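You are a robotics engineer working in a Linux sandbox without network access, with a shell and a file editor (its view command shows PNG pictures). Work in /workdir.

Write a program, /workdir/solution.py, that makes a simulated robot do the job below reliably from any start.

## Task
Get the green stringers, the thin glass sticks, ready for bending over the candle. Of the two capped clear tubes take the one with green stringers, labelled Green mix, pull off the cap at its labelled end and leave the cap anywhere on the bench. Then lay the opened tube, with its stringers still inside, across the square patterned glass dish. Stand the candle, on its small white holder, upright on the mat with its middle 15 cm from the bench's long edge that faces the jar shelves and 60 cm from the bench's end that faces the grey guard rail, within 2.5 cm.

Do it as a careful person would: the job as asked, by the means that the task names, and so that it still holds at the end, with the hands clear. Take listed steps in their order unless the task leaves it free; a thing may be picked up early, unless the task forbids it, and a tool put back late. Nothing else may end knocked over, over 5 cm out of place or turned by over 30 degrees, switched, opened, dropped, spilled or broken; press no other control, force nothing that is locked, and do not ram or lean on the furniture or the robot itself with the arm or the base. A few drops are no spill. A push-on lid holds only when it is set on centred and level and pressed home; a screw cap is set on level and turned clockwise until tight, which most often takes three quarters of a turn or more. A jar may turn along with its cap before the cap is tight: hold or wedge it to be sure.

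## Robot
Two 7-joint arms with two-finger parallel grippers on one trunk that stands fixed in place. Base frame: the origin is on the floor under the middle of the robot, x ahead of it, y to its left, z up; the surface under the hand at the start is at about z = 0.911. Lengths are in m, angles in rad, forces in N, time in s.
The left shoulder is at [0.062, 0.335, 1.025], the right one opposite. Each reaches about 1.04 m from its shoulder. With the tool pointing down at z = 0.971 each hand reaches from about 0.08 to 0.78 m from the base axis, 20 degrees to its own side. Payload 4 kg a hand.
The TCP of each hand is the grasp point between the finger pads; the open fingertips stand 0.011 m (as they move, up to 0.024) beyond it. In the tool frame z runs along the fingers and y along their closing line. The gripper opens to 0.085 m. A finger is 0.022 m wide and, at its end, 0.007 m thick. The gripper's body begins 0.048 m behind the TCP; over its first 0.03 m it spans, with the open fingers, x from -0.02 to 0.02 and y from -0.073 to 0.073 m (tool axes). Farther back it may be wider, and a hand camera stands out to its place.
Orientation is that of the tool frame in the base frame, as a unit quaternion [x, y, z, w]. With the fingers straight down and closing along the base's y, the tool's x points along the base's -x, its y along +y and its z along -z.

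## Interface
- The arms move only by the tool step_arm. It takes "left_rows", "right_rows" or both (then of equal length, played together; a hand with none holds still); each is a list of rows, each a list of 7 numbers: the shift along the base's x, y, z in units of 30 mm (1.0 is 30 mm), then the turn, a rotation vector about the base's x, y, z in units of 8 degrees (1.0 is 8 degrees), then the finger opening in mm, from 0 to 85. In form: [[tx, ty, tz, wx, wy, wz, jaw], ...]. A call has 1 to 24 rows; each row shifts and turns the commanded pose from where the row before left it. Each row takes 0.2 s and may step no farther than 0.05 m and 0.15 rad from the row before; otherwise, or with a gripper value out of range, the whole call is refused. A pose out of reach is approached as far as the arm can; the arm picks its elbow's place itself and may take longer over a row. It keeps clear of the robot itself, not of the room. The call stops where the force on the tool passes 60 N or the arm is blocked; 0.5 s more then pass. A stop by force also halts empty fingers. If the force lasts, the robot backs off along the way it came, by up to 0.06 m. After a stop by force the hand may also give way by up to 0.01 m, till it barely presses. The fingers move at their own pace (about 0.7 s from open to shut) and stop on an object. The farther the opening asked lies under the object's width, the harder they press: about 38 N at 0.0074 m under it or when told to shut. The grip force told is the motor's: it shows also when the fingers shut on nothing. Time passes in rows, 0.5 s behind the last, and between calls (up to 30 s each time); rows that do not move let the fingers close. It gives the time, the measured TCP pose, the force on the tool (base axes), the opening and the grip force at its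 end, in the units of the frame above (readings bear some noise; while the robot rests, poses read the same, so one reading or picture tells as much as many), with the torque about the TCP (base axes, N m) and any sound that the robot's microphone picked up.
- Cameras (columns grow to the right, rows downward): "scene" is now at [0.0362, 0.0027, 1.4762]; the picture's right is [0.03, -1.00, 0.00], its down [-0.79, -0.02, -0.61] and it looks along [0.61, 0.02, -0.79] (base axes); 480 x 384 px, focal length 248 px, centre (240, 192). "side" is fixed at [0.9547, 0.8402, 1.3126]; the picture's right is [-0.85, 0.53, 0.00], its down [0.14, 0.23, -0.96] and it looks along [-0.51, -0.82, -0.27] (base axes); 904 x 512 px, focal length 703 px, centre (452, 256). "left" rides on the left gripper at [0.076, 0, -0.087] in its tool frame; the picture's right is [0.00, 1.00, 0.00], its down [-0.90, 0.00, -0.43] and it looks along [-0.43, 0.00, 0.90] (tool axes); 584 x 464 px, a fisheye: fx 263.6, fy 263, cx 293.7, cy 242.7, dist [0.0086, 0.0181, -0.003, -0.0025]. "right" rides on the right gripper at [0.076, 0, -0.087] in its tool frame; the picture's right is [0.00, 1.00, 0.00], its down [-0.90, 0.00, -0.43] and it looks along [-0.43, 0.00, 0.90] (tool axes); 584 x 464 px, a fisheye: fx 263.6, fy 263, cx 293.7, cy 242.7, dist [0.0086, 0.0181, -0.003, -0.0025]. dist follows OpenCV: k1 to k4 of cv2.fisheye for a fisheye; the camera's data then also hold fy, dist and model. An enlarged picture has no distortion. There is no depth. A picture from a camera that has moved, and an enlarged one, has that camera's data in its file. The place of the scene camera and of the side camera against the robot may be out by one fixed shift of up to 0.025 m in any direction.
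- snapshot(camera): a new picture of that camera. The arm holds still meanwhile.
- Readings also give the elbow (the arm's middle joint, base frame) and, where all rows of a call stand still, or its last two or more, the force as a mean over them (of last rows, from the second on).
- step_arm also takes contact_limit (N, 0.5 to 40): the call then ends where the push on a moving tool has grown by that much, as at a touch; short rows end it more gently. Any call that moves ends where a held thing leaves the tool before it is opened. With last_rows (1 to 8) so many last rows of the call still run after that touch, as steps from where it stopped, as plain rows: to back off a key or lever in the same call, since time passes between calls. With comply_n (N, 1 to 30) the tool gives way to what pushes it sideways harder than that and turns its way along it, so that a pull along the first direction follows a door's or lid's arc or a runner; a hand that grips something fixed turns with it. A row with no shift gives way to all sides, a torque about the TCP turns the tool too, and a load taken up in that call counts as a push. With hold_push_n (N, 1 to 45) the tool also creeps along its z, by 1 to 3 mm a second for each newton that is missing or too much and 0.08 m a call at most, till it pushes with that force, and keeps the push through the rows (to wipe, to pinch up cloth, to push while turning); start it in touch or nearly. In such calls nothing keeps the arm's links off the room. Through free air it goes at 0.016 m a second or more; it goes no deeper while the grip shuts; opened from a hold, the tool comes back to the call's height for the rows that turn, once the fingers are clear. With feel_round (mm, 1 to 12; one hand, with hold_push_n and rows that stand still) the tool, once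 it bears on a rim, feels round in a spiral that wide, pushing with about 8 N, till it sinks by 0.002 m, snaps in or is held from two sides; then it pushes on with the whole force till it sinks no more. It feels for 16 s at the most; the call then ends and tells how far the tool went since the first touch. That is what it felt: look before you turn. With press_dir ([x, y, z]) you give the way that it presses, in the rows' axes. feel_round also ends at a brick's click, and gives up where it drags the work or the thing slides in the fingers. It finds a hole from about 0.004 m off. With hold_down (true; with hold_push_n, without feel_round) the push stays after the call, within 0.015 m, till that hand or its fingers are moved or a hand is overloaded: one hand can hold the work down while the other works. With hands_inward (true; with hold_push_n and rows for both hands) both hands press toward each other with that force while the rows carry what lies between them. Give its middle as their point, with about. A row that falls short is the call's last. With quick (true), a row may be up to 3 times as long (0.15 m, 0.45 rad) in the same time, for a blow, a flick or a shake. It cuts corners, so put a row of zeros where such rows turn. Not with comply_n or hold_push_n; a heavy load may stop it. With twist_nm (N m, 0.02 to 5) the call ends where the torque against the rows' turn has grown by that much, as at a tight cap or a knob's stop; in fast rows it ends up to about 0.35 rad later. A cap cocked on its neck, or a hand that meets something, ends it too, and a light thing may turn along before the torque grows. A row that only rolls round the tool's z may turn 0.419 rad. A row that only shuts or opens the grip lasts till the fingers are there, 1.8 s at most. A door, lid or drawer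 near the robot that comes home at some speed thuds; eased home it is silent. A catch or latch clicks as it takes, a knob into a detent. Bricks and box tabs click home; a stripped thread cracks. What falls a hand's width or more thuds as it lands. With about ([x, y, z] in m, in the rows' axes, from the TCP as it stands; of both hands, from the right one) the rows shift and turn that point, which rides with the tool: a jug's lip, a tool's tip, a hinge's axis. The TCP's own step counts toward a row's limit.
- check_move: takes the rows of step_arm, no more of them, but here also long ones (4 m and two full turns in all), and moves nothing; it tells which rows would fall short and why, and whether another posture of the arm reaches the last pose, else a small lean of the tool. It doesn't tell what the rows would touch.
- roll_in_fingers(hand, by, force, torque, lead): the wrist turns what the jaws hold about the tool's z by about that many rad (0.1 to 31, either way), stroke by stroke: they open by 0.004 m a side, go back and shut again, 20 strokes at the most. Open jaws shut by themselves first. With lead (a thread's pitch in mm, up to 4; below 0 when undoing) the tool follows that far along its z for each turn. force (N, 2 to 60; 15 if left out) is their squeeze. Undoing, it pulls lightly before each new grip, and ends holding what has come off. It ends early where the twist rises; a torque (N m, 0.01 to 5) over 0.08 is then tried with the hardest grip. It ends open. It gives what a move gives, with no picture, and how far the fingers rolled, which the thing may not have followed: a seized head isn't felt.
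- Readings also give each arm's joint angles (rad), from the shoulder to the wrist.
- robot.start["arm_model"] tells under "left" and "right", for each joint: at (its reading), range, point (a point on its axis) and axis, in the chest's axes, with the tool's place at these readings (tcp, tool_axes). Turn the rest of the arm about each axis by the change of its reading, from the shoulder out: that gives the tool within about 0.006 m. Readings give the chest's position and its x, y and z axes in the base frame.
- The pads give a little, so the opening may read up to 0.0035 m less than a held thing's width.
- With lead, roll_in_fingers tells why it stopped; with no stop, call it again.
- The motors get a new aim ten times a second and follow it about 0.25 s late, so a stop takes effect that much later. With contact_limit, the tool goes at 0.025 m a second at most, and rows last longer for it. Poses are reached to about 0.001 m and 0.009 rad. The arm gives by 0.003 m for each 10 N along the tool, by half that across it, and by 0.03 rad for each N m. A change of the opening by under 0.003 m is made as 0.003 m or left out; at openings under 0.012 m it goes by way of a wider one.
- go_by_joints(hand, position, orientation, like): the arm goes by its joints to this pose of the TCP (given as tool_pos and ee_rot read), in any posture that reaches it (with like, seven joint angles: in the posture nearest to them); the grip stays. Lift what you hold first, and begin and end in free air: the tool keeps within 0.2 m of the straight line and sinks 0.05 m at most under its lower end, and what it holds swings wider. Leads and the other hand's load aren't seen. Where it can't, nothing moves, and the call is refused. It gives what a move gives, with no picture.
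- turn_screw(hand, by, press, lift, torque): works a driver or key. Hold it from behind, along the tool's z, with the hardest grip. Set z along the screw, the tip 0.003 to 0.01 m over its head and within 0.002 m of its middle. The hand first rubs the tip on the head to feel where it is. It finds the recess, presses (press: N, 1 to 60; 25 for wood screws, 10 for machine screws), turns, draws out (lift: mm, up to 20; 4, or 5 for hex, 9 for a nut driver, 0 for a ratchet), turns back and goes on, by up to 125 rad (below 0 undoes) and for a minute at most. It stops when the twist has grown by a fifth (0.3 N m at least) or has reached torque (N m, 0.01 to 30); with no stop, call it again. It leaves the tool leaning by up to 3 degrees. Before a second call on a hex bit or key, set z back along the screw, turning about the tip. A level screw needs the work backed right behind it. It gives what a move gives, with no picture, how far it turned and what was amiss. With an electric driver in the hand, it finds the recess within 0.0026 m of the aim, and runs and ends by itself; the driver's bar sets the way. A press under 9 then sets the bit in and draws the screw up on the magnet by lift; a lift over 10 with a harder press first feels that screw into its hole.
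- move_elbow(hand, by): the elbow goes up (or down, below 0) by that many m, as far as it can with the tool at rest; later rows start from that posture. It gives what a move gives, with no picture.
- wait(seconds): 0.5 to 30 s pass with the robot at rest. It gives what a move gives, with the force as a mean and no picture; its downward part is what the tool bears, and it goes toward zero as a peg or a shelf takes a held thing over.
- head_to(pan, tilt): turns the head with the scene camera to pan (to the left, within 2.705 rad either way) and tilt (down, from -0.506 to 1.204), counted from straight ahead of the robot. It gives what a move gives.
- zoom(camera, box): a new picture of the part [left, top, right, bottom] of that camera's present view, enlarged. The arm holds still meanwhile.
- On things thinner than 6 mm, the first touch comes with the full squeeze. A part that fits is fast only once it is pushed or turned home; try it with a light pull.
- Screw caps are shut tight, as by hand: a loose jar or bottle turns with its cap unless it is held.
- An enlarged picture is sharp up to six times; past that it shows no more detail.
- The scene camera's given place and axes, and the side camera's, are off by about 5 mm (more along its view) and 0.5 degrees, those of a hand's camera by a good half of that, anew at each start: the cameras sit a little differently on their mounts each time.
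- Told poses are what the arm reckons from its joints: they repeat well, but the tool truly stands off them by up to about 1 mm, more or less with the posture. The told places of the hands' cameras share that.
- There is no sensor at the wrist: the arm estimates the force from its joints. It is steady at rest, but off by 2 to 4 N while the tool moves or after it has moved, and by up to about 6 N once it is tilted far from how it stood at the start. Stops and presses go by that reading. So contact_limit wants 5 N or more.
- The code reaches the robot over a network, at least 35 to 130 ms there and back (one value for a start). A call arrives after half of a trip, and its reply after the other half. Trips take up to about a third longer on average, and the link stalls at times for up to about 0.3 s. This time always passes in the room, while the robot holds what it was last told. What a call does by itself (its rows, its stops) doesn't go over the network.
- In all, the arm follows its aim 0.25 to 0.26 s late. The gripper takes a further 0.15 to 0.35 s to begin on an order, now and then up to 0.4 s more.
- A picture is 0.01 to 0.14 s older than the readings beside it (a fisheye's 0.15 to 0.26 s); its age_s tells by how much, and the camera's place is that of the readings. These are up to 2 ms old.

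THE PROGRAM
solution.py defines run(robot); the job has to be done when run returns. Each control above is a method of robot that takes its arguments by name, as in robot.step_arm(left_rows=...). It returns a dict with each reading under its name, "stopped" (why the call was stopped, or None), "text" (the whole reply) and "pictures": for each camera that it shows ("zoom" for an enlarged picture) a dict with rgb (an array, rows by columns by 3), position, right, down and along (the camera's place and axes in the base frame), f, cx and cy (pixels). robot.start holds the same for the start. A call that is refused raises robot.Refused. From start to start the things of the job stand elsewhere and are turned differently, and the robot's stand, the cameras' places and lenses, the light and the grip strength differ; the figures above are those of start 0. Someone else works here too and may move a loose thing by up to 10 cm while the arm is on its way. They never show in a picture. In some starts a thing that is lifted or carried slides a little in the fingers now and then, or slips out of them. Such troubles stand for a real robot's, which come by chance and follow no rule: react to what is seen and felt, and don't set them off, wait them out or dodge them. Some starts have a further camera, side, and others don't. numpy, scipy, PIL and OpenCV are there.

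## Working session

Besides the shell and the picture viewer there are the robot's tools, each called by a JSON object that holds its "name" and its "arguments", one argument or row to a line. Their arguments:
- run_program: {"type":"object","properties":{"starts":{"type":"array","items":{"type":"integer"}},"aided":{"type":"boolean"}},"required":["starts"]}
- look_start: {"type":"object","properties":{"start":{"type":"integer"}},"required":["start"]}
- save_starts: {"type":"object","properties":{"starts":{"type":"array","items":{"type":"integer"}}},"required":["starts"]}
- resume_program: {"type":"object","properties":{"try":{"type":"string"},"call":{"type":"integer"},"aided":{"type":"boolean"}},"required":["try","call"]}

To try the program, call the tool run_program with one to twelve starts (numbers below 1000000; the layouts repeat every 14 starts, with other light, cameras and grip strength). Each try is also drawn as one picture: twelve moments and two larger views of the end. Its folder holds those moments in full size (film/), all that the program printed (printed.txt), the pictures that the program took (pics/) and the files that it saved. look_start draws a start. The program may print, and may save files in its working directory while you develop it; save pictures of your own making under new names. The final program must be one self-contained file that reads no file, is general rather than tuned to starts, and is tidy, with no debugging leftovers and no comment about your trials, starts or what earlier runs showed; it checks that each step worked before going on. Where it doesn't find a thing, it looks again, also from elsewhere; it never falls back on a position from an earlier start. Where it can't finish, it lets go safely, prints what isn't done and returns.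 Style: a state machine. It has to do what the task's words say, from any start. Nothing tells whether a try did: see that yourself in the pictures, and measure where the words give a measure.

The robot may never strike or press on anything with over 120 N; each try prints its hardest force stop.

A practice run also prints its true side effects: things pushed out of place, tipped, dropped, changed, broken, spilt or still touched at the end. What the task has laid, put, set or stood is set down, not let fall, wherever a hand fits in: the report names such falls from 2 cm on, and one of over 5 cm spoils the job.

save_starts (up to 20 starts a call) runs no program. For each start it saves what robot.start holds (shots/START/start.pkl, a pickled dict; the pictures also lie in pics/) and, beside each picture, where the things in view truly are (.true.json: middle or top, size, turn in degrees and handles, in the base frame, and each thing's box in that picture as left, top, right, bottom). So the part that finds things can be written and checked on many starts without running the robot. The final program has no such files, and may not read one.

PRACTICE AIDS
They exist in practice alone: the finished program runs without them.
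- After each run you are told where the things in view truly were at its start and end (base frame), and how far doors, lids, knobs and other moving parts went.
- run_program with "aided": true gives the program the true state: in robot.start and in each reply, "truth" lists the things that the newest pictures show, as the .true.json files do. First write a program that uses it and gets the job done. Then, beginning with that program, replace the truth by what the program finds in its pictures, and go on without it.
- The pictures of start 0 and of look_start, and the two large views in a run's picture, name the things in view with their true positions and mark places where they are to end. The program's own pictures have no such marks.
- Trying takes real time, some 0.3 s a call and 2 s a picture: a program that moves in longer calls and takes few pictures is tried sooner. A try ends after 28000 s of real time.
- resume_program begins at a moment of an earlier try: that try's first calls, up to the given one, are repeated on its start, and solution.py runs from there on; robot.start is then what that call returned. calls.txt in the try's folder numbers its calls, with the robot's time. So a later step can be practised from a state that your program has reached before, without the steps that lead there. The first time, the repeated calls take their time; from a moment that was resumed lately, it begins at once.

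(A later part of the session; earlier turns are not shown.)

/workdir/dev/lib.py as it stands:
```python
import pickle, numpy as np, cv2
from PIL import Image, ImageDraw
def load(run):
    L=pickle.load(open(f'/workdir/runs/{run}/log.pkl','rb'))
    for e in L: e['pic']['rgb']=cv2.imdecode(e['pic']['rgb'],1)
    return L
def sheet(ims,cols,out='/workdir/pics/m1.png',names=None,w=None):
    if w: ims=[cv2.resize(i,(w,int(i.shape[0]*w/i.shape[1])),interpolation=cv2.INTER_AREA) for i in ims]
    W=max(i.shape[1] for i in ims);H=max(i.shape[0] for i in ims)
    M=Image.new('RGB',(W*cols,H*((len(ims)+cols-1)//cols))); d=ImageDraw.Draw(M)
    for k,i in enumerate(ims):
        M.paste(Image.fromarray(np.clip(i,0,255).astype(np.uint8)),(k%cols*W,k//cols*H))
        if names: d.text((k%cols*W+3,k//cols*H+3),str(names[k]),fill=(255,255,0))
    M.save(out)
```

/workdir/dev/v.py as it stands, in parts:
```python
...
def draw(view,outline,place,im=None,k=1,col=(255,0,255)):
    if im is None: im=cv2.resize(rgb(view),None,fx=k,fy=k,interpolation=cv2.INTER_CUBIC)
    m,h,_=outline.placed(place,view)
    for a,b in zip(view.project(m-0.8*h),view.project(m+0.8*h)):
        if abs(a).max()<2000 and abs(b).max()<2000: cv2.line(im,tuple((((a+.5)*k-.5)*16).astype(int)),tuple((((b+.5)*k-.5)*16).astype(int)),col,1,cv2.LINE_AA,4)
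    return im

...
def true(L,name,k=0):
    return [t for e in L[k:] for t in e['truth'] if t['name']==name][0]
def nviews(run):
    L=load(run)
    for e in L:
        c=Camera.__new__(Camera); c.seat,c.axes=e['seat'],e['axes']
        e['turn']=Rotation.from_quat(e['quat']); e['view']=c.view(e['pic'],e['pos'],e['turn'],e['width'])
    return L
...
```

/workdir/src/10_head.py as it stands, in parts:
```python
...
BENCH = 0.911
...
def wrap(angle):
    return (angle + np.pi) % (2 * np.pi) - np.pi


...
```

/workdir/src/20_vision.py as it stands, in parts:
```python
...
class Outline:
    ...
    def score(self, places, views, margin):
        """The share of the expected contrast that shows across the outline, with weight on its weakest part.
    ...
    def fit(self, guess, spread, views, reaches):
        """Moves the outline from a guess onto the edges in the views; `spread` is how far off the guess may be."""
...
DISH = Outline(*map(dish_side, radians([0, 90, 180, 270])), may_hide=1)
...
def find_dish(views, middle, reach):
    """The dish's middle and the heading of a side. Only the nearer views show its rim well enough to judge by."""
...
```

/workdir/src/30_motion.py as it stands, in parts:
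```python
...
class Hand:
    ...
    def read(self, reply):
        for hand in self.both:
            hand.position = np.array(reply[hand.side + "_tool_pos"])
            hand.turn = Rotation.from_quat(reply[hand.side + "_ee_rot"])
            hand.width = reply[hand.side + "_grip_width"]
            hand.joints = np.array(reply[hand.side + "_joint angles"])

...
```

{"name": "run_program", "arguments": {
  "starts": [4,1,2,5,9,6],
  "aided": true
}}

```text
start 4: the program ran to its end; ended at 246 s after 169 calls; force stops 0; side effects: none; picture: runs/021_start4/film.png
truly, at the start (base frame, m): stringer tube middle [0.508, -0.226, 0.921], turned 69.0 degrees; fused glass dish middle [0.423, 0.284, 0.923], turned -90.0 degrees; kiln post middle [0.524, 0.05, 0.92], turned 87.0 degrees; mesh mat top [0.55, 0.01, 0.911], turned 90.0 degrees; tweezers middle [0.457, -0.064, 0.912], turned -6.0 degrees; candle middle [0.524, 0.052, 0.968], turned 90.0 degrees; tweezers arm middle [0.469, -0.065, 0.916], turned to -0.0 degrees (shut 0.0, open 4.0); stringer bundle middle [0.506, -0.225, 0.92], turned 69.0 degrees; stringer tube middle [0.518, -0.258, 0.921], turned 70.0 degrees; stringer bundle middle [0.516, -0.257, 0.92], turned 70.0 degrees; thick glass stringer middle [0.61, -0.221, 0.915], turned 154.0 degrees; stringer section middle [0.626, -0.217, 0.912], turned to -0.0 degrees (shut 0.0, open 135.0); stringer section middle [0.637, -0.213, 0.912], turned to -0.0 degrees (shut 0.0, open 135.0); stringer section middle [0.645, -0.238, 0.915], turned to 0.0 degrees (shut 0.0, open 135.0); glass tile middle [0.671, 0.151, 0.915], turned 110.0 degrees; stringer section middle [0.661, -0.234, 0.912], turned to -0.0 degrees (shut 0.0,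 open 135.0)
truly, at the end (base frame, m): stringer tube middle [0.425, 0.284, 0.934], turned 91.0 degrees; fused glass dish middle [0.423, 0.284, 0.923], turned -90.0 degrees; kiln post middle [0.422, 0.024, 0.92], turned 102.0 degrees; mesh mat top [0.55, 0.01, 0.911], turned 90.0 degrees; tube cap middle [0.549, -0.429, 0.915], turned -64.0 degrees; tube cap middle [0.671, -0.372, 0.916], turned 90.0 degrees; stringer bundle middle [0.425, 0.284, 0.933], turned 91.0 degrees; tube cap middle [0.724, -0.335, 0.921], turned 70.0 degrees; stringer bundle middle [0.516, -0.257, 0.92], turned 70.0 degrees; stringer tube middle [0.518, -0.258, 0.921], turned 70.0 degrees; stringer tube middle [0.708, -0.269, 0.919], turned -116.0 degrees; stringer section middle [0.676, -0.258, 0.914], turned to 0.0 degrees (shut 0.0, open 135.0); stringer section middle [0.711, -0.275, 0.914], turned to 0.0 degrees (shut 0.0, open 135.0); stringer section middle [0.68, -0.255, 0.915], turned to 0.0 degrees (shut 0.0, open 135.0); stringer section middle [0.715, -0.272, 0.915], turned to 0.0 degrees (shut 0.0, open 135.0); stringer section middle [0.732, -0.282, 0.915], turned to 0.0 degrees (shut 0.0, open 135.0)
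truly, parts that move: tweezers arm turns from 0 (shut) to 4 (open) degrees: -0 at the start, -0 to -0 on the way, -0 at the end; stringer section turns from 0 (shut) to 135 (open) degrees: -0 at the start, -0 to -0 on the way, -0 at the end; stringer section turns from 0 (shut) to 135 (open) degrees: -0 at the start, -0 to -0 on the way, -0 at the end; stringer section turns from 0 (shut) to 135 (open) degrees: 0 at the start, 0 to 0 on the way, 0 at the end; stringer section turns from 0 (shut) to 135 (open) degrees: -0 at the start, -0 to -0 on the way, -0 at the end; stringer section turns from 0 (shut) to 135 (open) degrees: 0 at the start, 0 to 0 on the way, 0 at the end; stringer section turns from 0 (shut) to 135 (open) degrees: 0 at the start, 0 to 0 on the way, 0 at the end; stringer section turns from 0 (shut) to 135 (open) degrees: -0 at the start, -0 to -0 on the way, -0 at the end
FAULT: dropped ('drop', 'lay_tube', 'left', 3, 0) [0.3809 0.247  0.9795] 0.0
lay_tube: injected slip
The job is done.
survey take_tube present_tube pull_cap put_cap lay_tube recover survey take_tube lay_tube take_candle stand_candle survey

start 1: the program ran to its end; ended at 257 s after 169 calls; force stops 0; side effects: none; picture: runs/021_start1/film.png
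truly, at the start (base frame, m): stringer tube middle [0.508, -0.226, 0.921], turned 69.0 degrees; fused glass dish middle [0.477, 0.306, 0.923], turned -79.0 degrees; kiln post middle [0.524, 0.05, 0.92], turned 87.0 degrees; mesh mat top [0.55, 0.01, 0.911], turned 90.0 degrees; stringer tube middle [0.518, -0.258, 0.921], turned 70.0 degrees; stringer bundle middle [0.506, -0.225, 0.92], turned 69.0 degrees; stringer bundle middle [0.516, -0.257, 0.92], turned 70.0 degrees; stringer section middle [0.38, 0.149, 0.912], turned to 0.0 degrees (shut 0.0, open 135.0); stringer section middle [0.375, -0.095, 0.912], turned to -0.0 degrees (shut 0.0, open 135.0); stringer section middle [0.382, -0.092, 0.912], turned to 0.0 degrees (shut 0.0, open 135.0); candle middle [0.524, 0.052, 0.968], turned 90.0 degrees; tweezers middle [0.457, -0.064, 0.912], turned -6.0 degrees; tweezers arm middle [0.469, -0.065, 0.916], turned to -0.0 degrees (shut 0.0, open 4.0); tube cap middle [0.671, -0.372, 0.916], turned 90.0 degrees; stringer section middle [0.702, -0.263, 0.914], turned to 0.0 degrees (shut 0.0, open 135.0); stringer section middle [0.71, -0.248, 0.912], turned to 0.0 degrees (shut 0.0, open 135.0)
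truly, at the end (base frame, m): stringer tube middle [0.478, 0.308, 0.934], turned 101.0 degrees; fused glass dish middle [0.477, 0.306, 0.923], turned -79.0 degrees; kiln post middle [0.425, 0.02, 0.92], turned 101.0 degrees; mesh mat top [0.55, 0.01, 0.911], turned 90.0 degrees; tube cap middle [0.545, -0.427, 0.915], turned -67.0 degrees; stringer bundle middle [0.474, 0.307, 0.933], turned 101.0 degrees; tube cap middle [0.671, -0.372, 0.916], turned 90.0 degrees; tube cap middle [0.724, -0.335, 0.921], turned 70.0 degrees; stringer bundle middle [0.516, -0.258, 0.92], turned 70.0 degrees; stringer tube middle [0.518, -0.258, 0.921], turned 70.0 degrees; stringer tube middle [0.708, -0.269, 0.919], turned -116.0 degrees; stringer section middle [0.715, -0.272, 0.915], turned to 0.0 degrees (shut 0.0, open 135.0); stringer section middle [0.747, -0.292, 0.915], turned to 0.0 degrees (shut 0.0, open 135.0); stringer section middle [0.702, -0.263, 0.914], turned to 0.0 degrees (shut 0.0, open 135.0); stringer section middle [0.737, -0.28, 0.914], turned to 0.0 degrees (shut 0.0, open 135.0); stringer section middle [0.75, -0.289, 0.915], turned to 0.0 degrees (shut 0.0, open 135.0)
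truly, parts that move: stringer section turns from 0 (shut) to 135 (open) degrees: 0 at the start, 0 to 0 on the way, -0 at the end; stringer section turns from 0 (shut) to 135 (open) degrees: -0 at the start, -0 to -0 on the way, -0 at the end; stringer section turns from 0 (shut) to 135 (open) degrees: 0 at the start, 0 to 0 on the way, 0 at the end; tweezers arm turns from 0 (shut) to 4 (open) degrees: -0 at the start, -0 to -0 on the way, -0 at the end; stringer section turns from 0 (shut) to 135 (open) degrees: 0 at the start, 0 to 0 on the way, 0 at the end; stringer section turns from 0 (shut) to 135 (open) degrees: 0 at the start, 0 to 0 on the way, 0 at the end; stringer section turns from 0 (shut) to 135 (open) degrees: 0 at the start, 0 to 0 on the way, -0 at the end; stringer section turns from 0 (shut) to 135 (open) degrees: -0 at the start, -0 to -0 on the way, -0 at the end
FAULT: dropped ('drop', 'lay_tube', 'left', 2, 0.6) [0.3777 0.1579 0.9774] 0.0
lay_tube: injected slip
The job is done.
survey take_tube present_tube pull_cap put_cap lay_tube recover survey take_tube lay_tube take_candle stand_candle survey

start 2: the program ran to its end; ended at 265 s after 183 calls; force stops 0; side effects: none; picture: runs/021_start2/film.png
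truly, at the start (base frame, m): stringer tube middle [0.458, -0.276, 0.921], turned 69.0 degrees; fused glass dish middle [0.424, 0.181, 0.923], turned -167.0 degrees; kiln post middle [0.474, 0.0, 0.92], turned 87.0 degrees; mesh mat top [0.5, -0.04, 0.911], turned 90.0 degrees; candle middle [0.474, 0.002, 0.968], turned 90.0 degrees; stringer tube middle [0.468, -0.308, 0.921], turned 70.0 degrees; stringer bundle middle [0.456, -0.275, 0.92], turned 69.0 degrees; stringer section middle [0.415, -0.207, 0.914], turned to -0.0 degrees (shut 0.0, open 135.0); stringer section middle [0.401, -0.197, 0.914], turned to 0.0 degrees (shut 0.0, open 135.0); stringer section middle [0.419, -0.203, 0.914], turned to -0.0 degrees (shut 0.0, open 135.0); stringer section middle [0.384, -0.187, 0.914], turned to -0.0 degrees (shut 0.0, open 135.0); stringer section middle [0.436, -0.214, 0.914], turned to 0.0 degrees (shut 0.0, open 135.0); stringer bundle middle [0.466, -0.308, 0.92], turned 70.0 degrees; stringer section middle [0.45, -0.224, 0.914], turned to -0.0 degrees (shut 0.0, open 135.0); stringer section middle [0.441, -0.211, 0.914], turned to 0.0 degrees (shut 0.0, open 135.0); stringer section middle [0.454, -0.22, 0.914], turned to -0.0 degrees (shut 0.0, open 135.0)
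truly, at the end (base frame, m): stringer tube middle [0.426, 0.181, 0.934], turned 103.0 degrees; fused glass dish middle [0.424, 0.181, 0.923], turned -167.0 degrees; kiln post middle [0.37, -0.02, 0.92], turned 101.0 degrees; mesh mat top [0.5, -0.04, 0.911], turned 90.0 degrees; tube cap middle [0.621, -0.422, 0.916], turned 90.0 degrees; tube cap middle [0.445, -0.496, 0.915], turned -63.0 degrees; tube cap middle [0.674, -0.385, 0.921], turned 70.0 degrees; stringer tube middle [0.658, -0.319, 0.919], turned -116.0 degrees; stringer section middle [0.687, -0.33, 0.914], turned to 0.0 degrees (shut 0.0, open 135.0); stringer bundle middle [0.466, -0.308, 0.92], turned 70.0 degrees; stringer section middle [0.581, -0.279, 0.914], turned to -0.0 degrees (shut 0.0, open 135.0); stringer tube middle [0.468, -0.308, 0.921], turned 70.0 degrees; stringer section middle [0.546, -0.262, 0.914], turned to -0.0 degrees (shut 0.0, open 135.0); stringer bundle middle [0.425, 0.181, 0.933], turned 103.0 degrees; stringer section middle [0.441, -0.211, 0.914], turned to 0.0 degrees (shut 0.0, open 135.0); stringer section middle [0.419, -0.203, 0.914], turned to -0.0 degrees (shut 0.0, open 135.0)
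truly, parts that move: stringer section turns from 0 (shut) to 135 (open) degrees: -0 at the start, -0 to -0 on the way, -0 at the end; stringer section turns from 0 (shut) to 135 (open) degrees: 0 at the start, 0 to 0 on the way, 0 at the end; stringer section turns from 0 (shut) to 135 (open) degrees: -0 at the start, -0 to -0 on the way, -0 at the end; stringer section turns from 0 (shut) to 135 (open) degrees: -0 at the start, -0 to -0 on the way, -0 at the end; stringer section turns from 0 (shut) to 135 (open) degrees: 0 at the start, 0 to 0 on the way, 0 at the end; stringer section turns from 0 (shut) to 135 (open) degrees: -0 at the start, -0 to -0 on the way, -0 at the end; stringer section turns from 0 (shut) to 135 (open) degrees: 0 at the start, 0 to 0 on the way, 0 at the end; stringer section turns from 0 (shut) to 135 (open) degrees: -0 at the start, -0 to -0 on the way, -0 at the end
PRELUDE done {'candle': (-0.07, -0.06)}
lay_tube: the dish is not under the tube
The job is done.
survey take_candle stand_candle survey take_tube present_tube pull_cap put_cap lay_tube recover lay_tube take_candle stand_candle survey

start 5: the program ran to its end; ended at 243 s after 164 calls; force stops 0; side effects: none; picture: runs/021_start5/film.png
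truly, at the start (base frame, m): stringer tube middle [0.458, -0.226, 0.921], turned 69.0 degrees; fused glass dish middle [0.478, 0.27, 0.923], turned 1.0 degrees; kiln post middle [0.474, 0.05, 0.92], turned 87.0 degrees; mesh mat top [0.5, 0.01, 0.911], turned 90.0 degrees; stringer tube middle [0.468, -0.258, 0.921], turned 70.0 degrees; stringer section middle [0.362, 0.144, 0.912], turned to 0.0 degrees (shut 0.0, open 135.0); stringer section middle [0.33, 0.149, 0.912], turned to 0.0 degrees (shut 0.0, open 135.0); stringer bundle middle [0.456, -0.225, 0.92], turned 69.0 degrees; candle middle [0.474, 0.052, 0.968], turned 90.0 degrees; stringer bundle middle [0.466, -0.258, 0.92], turned 70.0 degrees; stringer section middle [0.401, -0.147, 0.914], turned to 0.0 degrees (shut 0.0, open 135.0); stringer section middle [0.384, -0.137, 0.914], turned to -0.0 degrees (shut 0.0, open 135.0); stringer section middle [0.325, -0.095, 0.912], turned to -0.0 degrees (shut 0.0, open 135.0); stringer section middle [0.332, -0.092, 0.912], turned to 0.0 degrees (shut 0.0, open 135.0); tweezers arm middle [0.419, -0.065, 0.916], turned to -0.0 degrees (shut 0.0, open 4.0); tweezers middle [0.407, -0.064, 0.912], turned -6.0 degrees
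truly, at the end (base frame, m): stringer tube middle [0.477, 0.268, 0.934], turned 2.0 degrees; fused glass dish middle [0.478, 0.27, 0.923], turned 1.0 degrees; kiln post middle [0.371, 0.026, 0.92], turned 103.0 degrees; mesh mat top [0.5, 0.01, 0.911], turned 90.0 degrees; tube cap middle [0.54, -0.431, 0.915], turned -64.0 degrees; tube cap middle [0.621, -0.372, 0.916], turned 90.0 degrees; tube cap middle [0.674, -0.335, 0.921], turned 70.0 degrees; stringer bundle middle [0.477, 0.269, 0.933], turned 2.0 degrees; stringer tube middle [0.658, -0.269, 0.919], turned -116.0 degrees; stringer bundle middle [0.466, -0.258, 0.92], turned 70.0 degrees; stringer tube middle [0.468, -0.258, 0.921], turned 70.0 degrees; glass tile middle [0.65, 0.168, 0.915], turned 125.0 degrees; glass tile middle [0.682, 0.187, 0.912], turned 145.0 degrees; glass tile middle [0.621, 0.151, 0.915], turned 110.0 degrees; gas lighter middle [0.835, 0.38, 0.919], turned 90.0 degrees; lighter trigger middle [0.842, 0.356, 0.919], slid to -0.0 (shut 0.0, open 0.007)
truly, parts that move: stringer section turns from 0 (shut) to 135 (open) degrees: 0 at the start, 0 to 0 on the way, 0 at the end; stringer section turns from 0 (shut) to 135 (open) degrees: 0 at the start, 0 to 0 on the way, 0 at the end; stringer section turns from 0 (shut) to 135 (open) degrees: 0 at the start, 0 to 0 on the way, 0 at the end; stringer section turns from 0 (shut) to 135 (open) degrees: -0 at the start, -0 to -0 on the way, -0 at the end; stringer section turns from 0 (shut) to 135 (open) degrees: -0 at the start, -0 to -0 on the way, -0 at the end; stringer section turns from 0 (shut) to 135 (open) degrees: 0 at the start, 0 to 0 on the way, 0 at the end; tweezers arm turns from 0 (shut) to 4 (open) degrees: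 -0 at the start, -0 to -0 on the way, -0 at the end; stringer section turns from 0 (shut) to 135 (open) degrees: -0 at the start, -0 to -0 on the way, -0 at the end
PRELUDE done {'candle': (0.085, -0.04)}
The job is done.
survey take_candle stand_candle survey take_tube present_tube pull_cap put_cap lay_tube take_candle stand_candle survey

start 9: the program ran to its end; ended at 263 s after 170 calls; force stops 0; side effects: none; picture: runs/021_start9/film.png
truly, at the start (base frame, m): stringer tube middle [0.458, -0.276, 0.921], turned 69.0 degrees; fused glass dish middle [0.394, 0.222, 0.923], turned 141.0 degrees; kiln post middle [0.474, 0.0, 0.92], turned 87.0 degrees; mesh mat top [0.5, -0.04, 0.911], turned 90.0 degrees; candle middle [0.474, 0.002, 0.968], turned 90.0 degrees; stringer section middle [0.415, -0.207, 0.914], turned to -0.0 degrees (shut 0.0, open 135.0); stringer section middle [0.401, -0.197, 0.914], turned to 0.0 degrees (shut 0.0, open 135.0); stringer section middle [0.419, -0.204, 0.914], turned to -0.0 degrees (shut 0.0, open 135.0); stringer section middle [0.436, -0.214, 0.914], turned to 0.0 degrees (shut 0.0, open 135.0); stringer section middle [0.384, -0.187, 0.914], turned to -0.0 degrees (shut 0.0, open 135.0); stringer bundle middle [0.456, -0.276, 0.92], turned 69.0 degrees; stringer section middle [0.441, -0.211, 0.914], turned to 0.0 degrees (shut 0.0, open 135.0); stringer section middle [0.45, -0.224, 0.914], turned to -0.0 degrees (shut 0.0, open 135.0); stringer section middle [0.454, -0.221, 0.914], turned to -0.0 degrees (shut 0.0, open 135.0); stringer section middle [0.432, -0.197, 0.912], turned to -0.0 degrees (shut 0.0, open 135.0); stringer section middle [0.397, -0.18, 0.912], turned to -0.0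 degrees (shut 0.0, open 135.0)
truly, at the end (base frame, m): stringer tube middle [0.392, 0.22, 0.934], turned -39.0 degrees; fused glass dish middle [0.394, 0.222, 0.923], turned 141.0 degrees; kiln post middle [0.373, -0.027, 0.92], turned 103.0 degrees; mesh mat top [0.5, -0.04, 0.911], turned 90.0 degrees; tube cap middle [0.62, -0.423, 0.916], turned 90.0 degrees; tube cap middle [0.496, -0.479, 0.915], turned -65.0 degrees; tube cap middle [0.674, -0.385, 0.921], turned 70.0 degrees; stringer tube middle [0.658, -0.32, 0.919], turned -116.0 degrees; stringer bundle middle [0.466, -0.308, 0.92], turned 70.0 degrees; stringer tube middle [0.467, -0.308, 0.921], turned 70.0 degrees; stringer bundle middle [0.393, 0.22, 0.933], turned -39.0 degrees
truly, parts that move: stringer section turns from 0 (shut) to 135 (open) degrees: -0 at the start, -0 to -0 on the way, -0 at the end; stringer section turns from 0 (shut) to 135 (open) degrees: 0 at the start, 0 to 0 on the way, 0 at the end; stringer section turns from 0 (shut) to 135 (open) degrees: -0 at the start, -0 to -0 on the way, -0 at the end; stringer section turns from 0 (shut) to 135 (open) degrees: 0 at the start, 0 to 0 on the way, 0 at the end; stringer section turns from 0 (shut) to 135 (open) degrees: -0 at the start, -0 to -0 on the way, -0 at the end; stringer section turns from 0 (shut) to 135 (open) degrees: 0 at the start, 0 to 0 on the way, 0 at the end; stringer section turns from 0 (shut) to 135 (open) degrees: -0 at the start, -0 to -0 on the way, -0 at the end; stringer section turns from 0 (shut) to 135 (open) degrees: -0 at the start, -0 to -0 on the way, -0 at the end
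PRELUDE done {'tube': (-0.02, -0.085, 0.0)}
The job is done.
survey take_tube survey survey take_tube present_tube pull_cap put_cap lay_tube take_candle stand_candle survey

start 6: the program ran to its end; ended at 292 s after 205 calls; force stops 0; side effects: none; picture: runs/021_start6/film.png
truly, at the start (base frame, m): stringer tube middle [0.458, -0.226, 0.921], turned 69.0 degrees; fused glass dish middle [0.437, 0.309, 0.923], turned 1.0 degrees; kiln post middle [0.474, 0.05, 0.92], turned 87.0 degrees; mesh mat top [0.5, 0.01, 0.911], turned 90.0 degrees; candle middle [0.474, 0.052, 0.968], turned 90.0 degrees; stringer section middle [0.441, -0.161, 0.914], turned to 0.0 degrees (shut 0.0, open 135.0); tweezers middle [0.407, -0.064, 0.912], turned -6.0 degrees; stringer bundle middle [0.456, -0.225, 0.92], turned 69.0 degrees; tweezers arm middle [0.419, -0.065, 0.916], turned to -0.0 degrees (shut 0.0, open 4.0); stringer tube middle [0.468, -0.258, 0.921], turned 70.0 degrees; stringer bundle middle [0.466, -0.258, 0.92], turned 70.0 degrees; stringer section middle [0.511, -0.195, 0.914], turned to -0.0 degrees (shut 0.0, open 135.0); stringer section middle [0.54, -0.199, 0.912], turned to -0.0 degrees (shut 0.0, open 135.0); glass stringer middle [0.523, 0.119, 0.912], turned -9.0 degrees; stringer section middle [0.546, -0.212, 0.914], turned to -0.0 degrees (shut 0.0, open 135.0); stringer section middle [0.551, -0.196, 0.912], turned to -0.0 degrees (shut 0.0, open 135.0)
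truly, at the end (base frame, m): stringer tube middle [0.441, 0.31, 0.934], turned 91.0 degrees; fused glass dish middle [0.437, 0.309, 0.923], turned 1.0 degrees; kiln post middle [0.374, 0.029, 0.92], turned 102.0 degrees; mesh mat top [0.5, 0.01, 0.911], turned 90.0 degrees; tube cap middle [0.499, -0.428, 0.915], turned -64.0 degrees; tube cap middle [0.621, -0.372, 0.916], turned 90.0 degrees; stringer bundle middle [0.441, 0.31, 0.933], turned 91.0 degrees; tube cap middle [0.674, -0.335, 0.921], turned 70.0 degrees; stringer tube middle [0.658, -0.269, 0.919], turned -116.0 degrees; stringer section middle [0.687, -0.28, 0.914], turned to 0.0 degrees (shut 0.0, open 135.0); stringer section middle [0.652, -0.263, 0.914], turned to 0.0 degrees (shut 0.0, open 135.0); stringer section middle [0.722, -0.296, 0.915], turned to 0.0 degrees (shut 0.0, open 135.0); stringer section middle [0.683, -0.269, 0.912], turned to -0.0 degrees (shut 0.0, open 135.0); thick glass stringer middle [0.617, -0.246, 0.914], turned 154.0 degrees; stringer section middle [0.757, -0.313, 0.915], turned to 0.0 degrees (shut 0.0, open 135.0); stringer section middle [0.647, -0.252, 0.912], turned to -0.0 degrees (shut 0.0, open 135.0)
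truly, parts that move: stringer section turns from 0 (shut) to 135 (open) degrees: 0 at the start, 0 to 0 on the way, 0 at the end; tweezers arm turns from 0 (shut) to 4 (open) degrees: -0 at the start, -0 to -0 on the way, -0 at the end; stringer section turns from 0 (shut) to 135 (open) degrees: -0 at the start, -0 to -0 on the way, -0 at the end; stringer section turns from 0 (shut) to 135 (open) degrees: -0 at the start, -0 to -0 on the way, -0 at the end; stringer section turns from 0 (shut) to 135 (open) degrees: -0 at the start, -0 to -0 on the way, -0 at the end; stringer section turns from 0 (shut) to 135 (open) degrees: -0 at the start, -0 to -0 on the way, -0 at the end; stringer section turns from 0 (shut) to 135 (open) degrees: -0 at the start, -0 to -0 on the way, -0 at the end; stringer section turns from 0 (shut) to 135 (open) degrees: -0 at the start, -0 to -0 on the way, -0 at the end
PRELUDE done {'tube': (0.04, 0.075, 0.1), 'candle': (-0.09, 0.035)}
The job is done.
survey take_tube survey take_candle stand_candle survey take_tube present_tube pull_cap put_cap lay_tube take_candle stand_candle survey
```

```bash
cd /workdir && cat > /tmp/a.py <<'E'
exec(open('/workdir/dev/v.py').read())
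np.set_printoptions(precision=1,suppress=True,linewidth=170)
import os
ims=[]
for r in sorted(os.listdir('/workdir/runs')):
    if not r.startswith(('015','017','021')): continue
    L=nviews(r); t=true(L,'fused glass dish'); d=np.array([*t['centre'][:2],BENCH,wrap(4*radians(t['yaw']))/4,0])
    ks=[k for k,e in enumerate(L) if e['tag']=='lay_tube' and e['side']=='left' and e['width']<0.02 and np.linalg.norm((e['pos']-d[:3])[:2])<0.02]
    out=[]
    for k in ks[::2]:
        V=[L[k]['view']]; f=DISH.fit(d,[0.02,0.02,0,0.1,0],V,(0.02,0.012,0.006)); g=find_dish(V,d+0.001,np.array([.14,.14]))
        out.append(('coarse %.2f fine %.2f'%(DISH.score(d,V,0.016),DISH.score(f,V,0.004)),None if g is None else 1000*(g-d)[:2]))
        if r=='021_start2': ims.append(draw(V[0],DISH,d))
    print(r,*out)
sheet(ims,2)
E
python3 /tmp/a.py
```

```text
015_start102 ('coarse 0.77 fine 1.00', array([1.6, 0.3]))
015_start11 ('coarse 0.77 fine 0.99', array([1.2, 1.7]))
015_start117 ('coarse 0.51 fine 0.98', array([-0.3,  0. ]))
015_start13 ('coarse 0.78 fine 0.91', array([-0.6, -0.9]))
015_start22 ('coarse 0.65 fine 0.95', array([0.9, 0.6]))
015_start29 ('coarse 0.53 fine 0.98', array([0.3, 0.7]))
017_start117 ('coarse 0.50 fine 0.97', array([-0. , -0.1]))
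017_start23 ('coarse 0.87 fine 1.00', array([-0.6, -0.8]))
017_start26 ('coarse 0.72 fine 1.00', array([-1.2, -0.8]))
017_start30 ('coarse 0.76 fine 0.99', array([ 0.5, -0. ]))
017_start32 ('coarse 0.81 fine 1.00', array([1.5, 0.7]))
017_start33 ('coarse 0.59 fine 0.96', array([-0.3, -1.1]))
017_start34 ('coarse 0.62 fine 0.96', array([ 0.4, -0.2]))
017_start35 ('coarse 0.60 fine 0.98', array([-0.1, -2.1]))
021_start1 ('coarse 0.57 fine 0.96', array([1.7, 1.2]))
021_start2 ('coarse 0.74 fine 0.99', None) ('coarse 0.78 fine 0.98', array([ 0.6, -0.2]))
021_start4 ('coarse 0.62 fine 1.00', array([0.2, 0.8]))
021_start5 ('coarse 0.49 fine 1.00', array([-0.3, -1.6]))
021_start6 ('coarse 0.70 fine 1.00', array([0.9, 0.3]))
021_start9 ('coarse 0.78 fine 1.00', array([-0.8, -1. ]))
```

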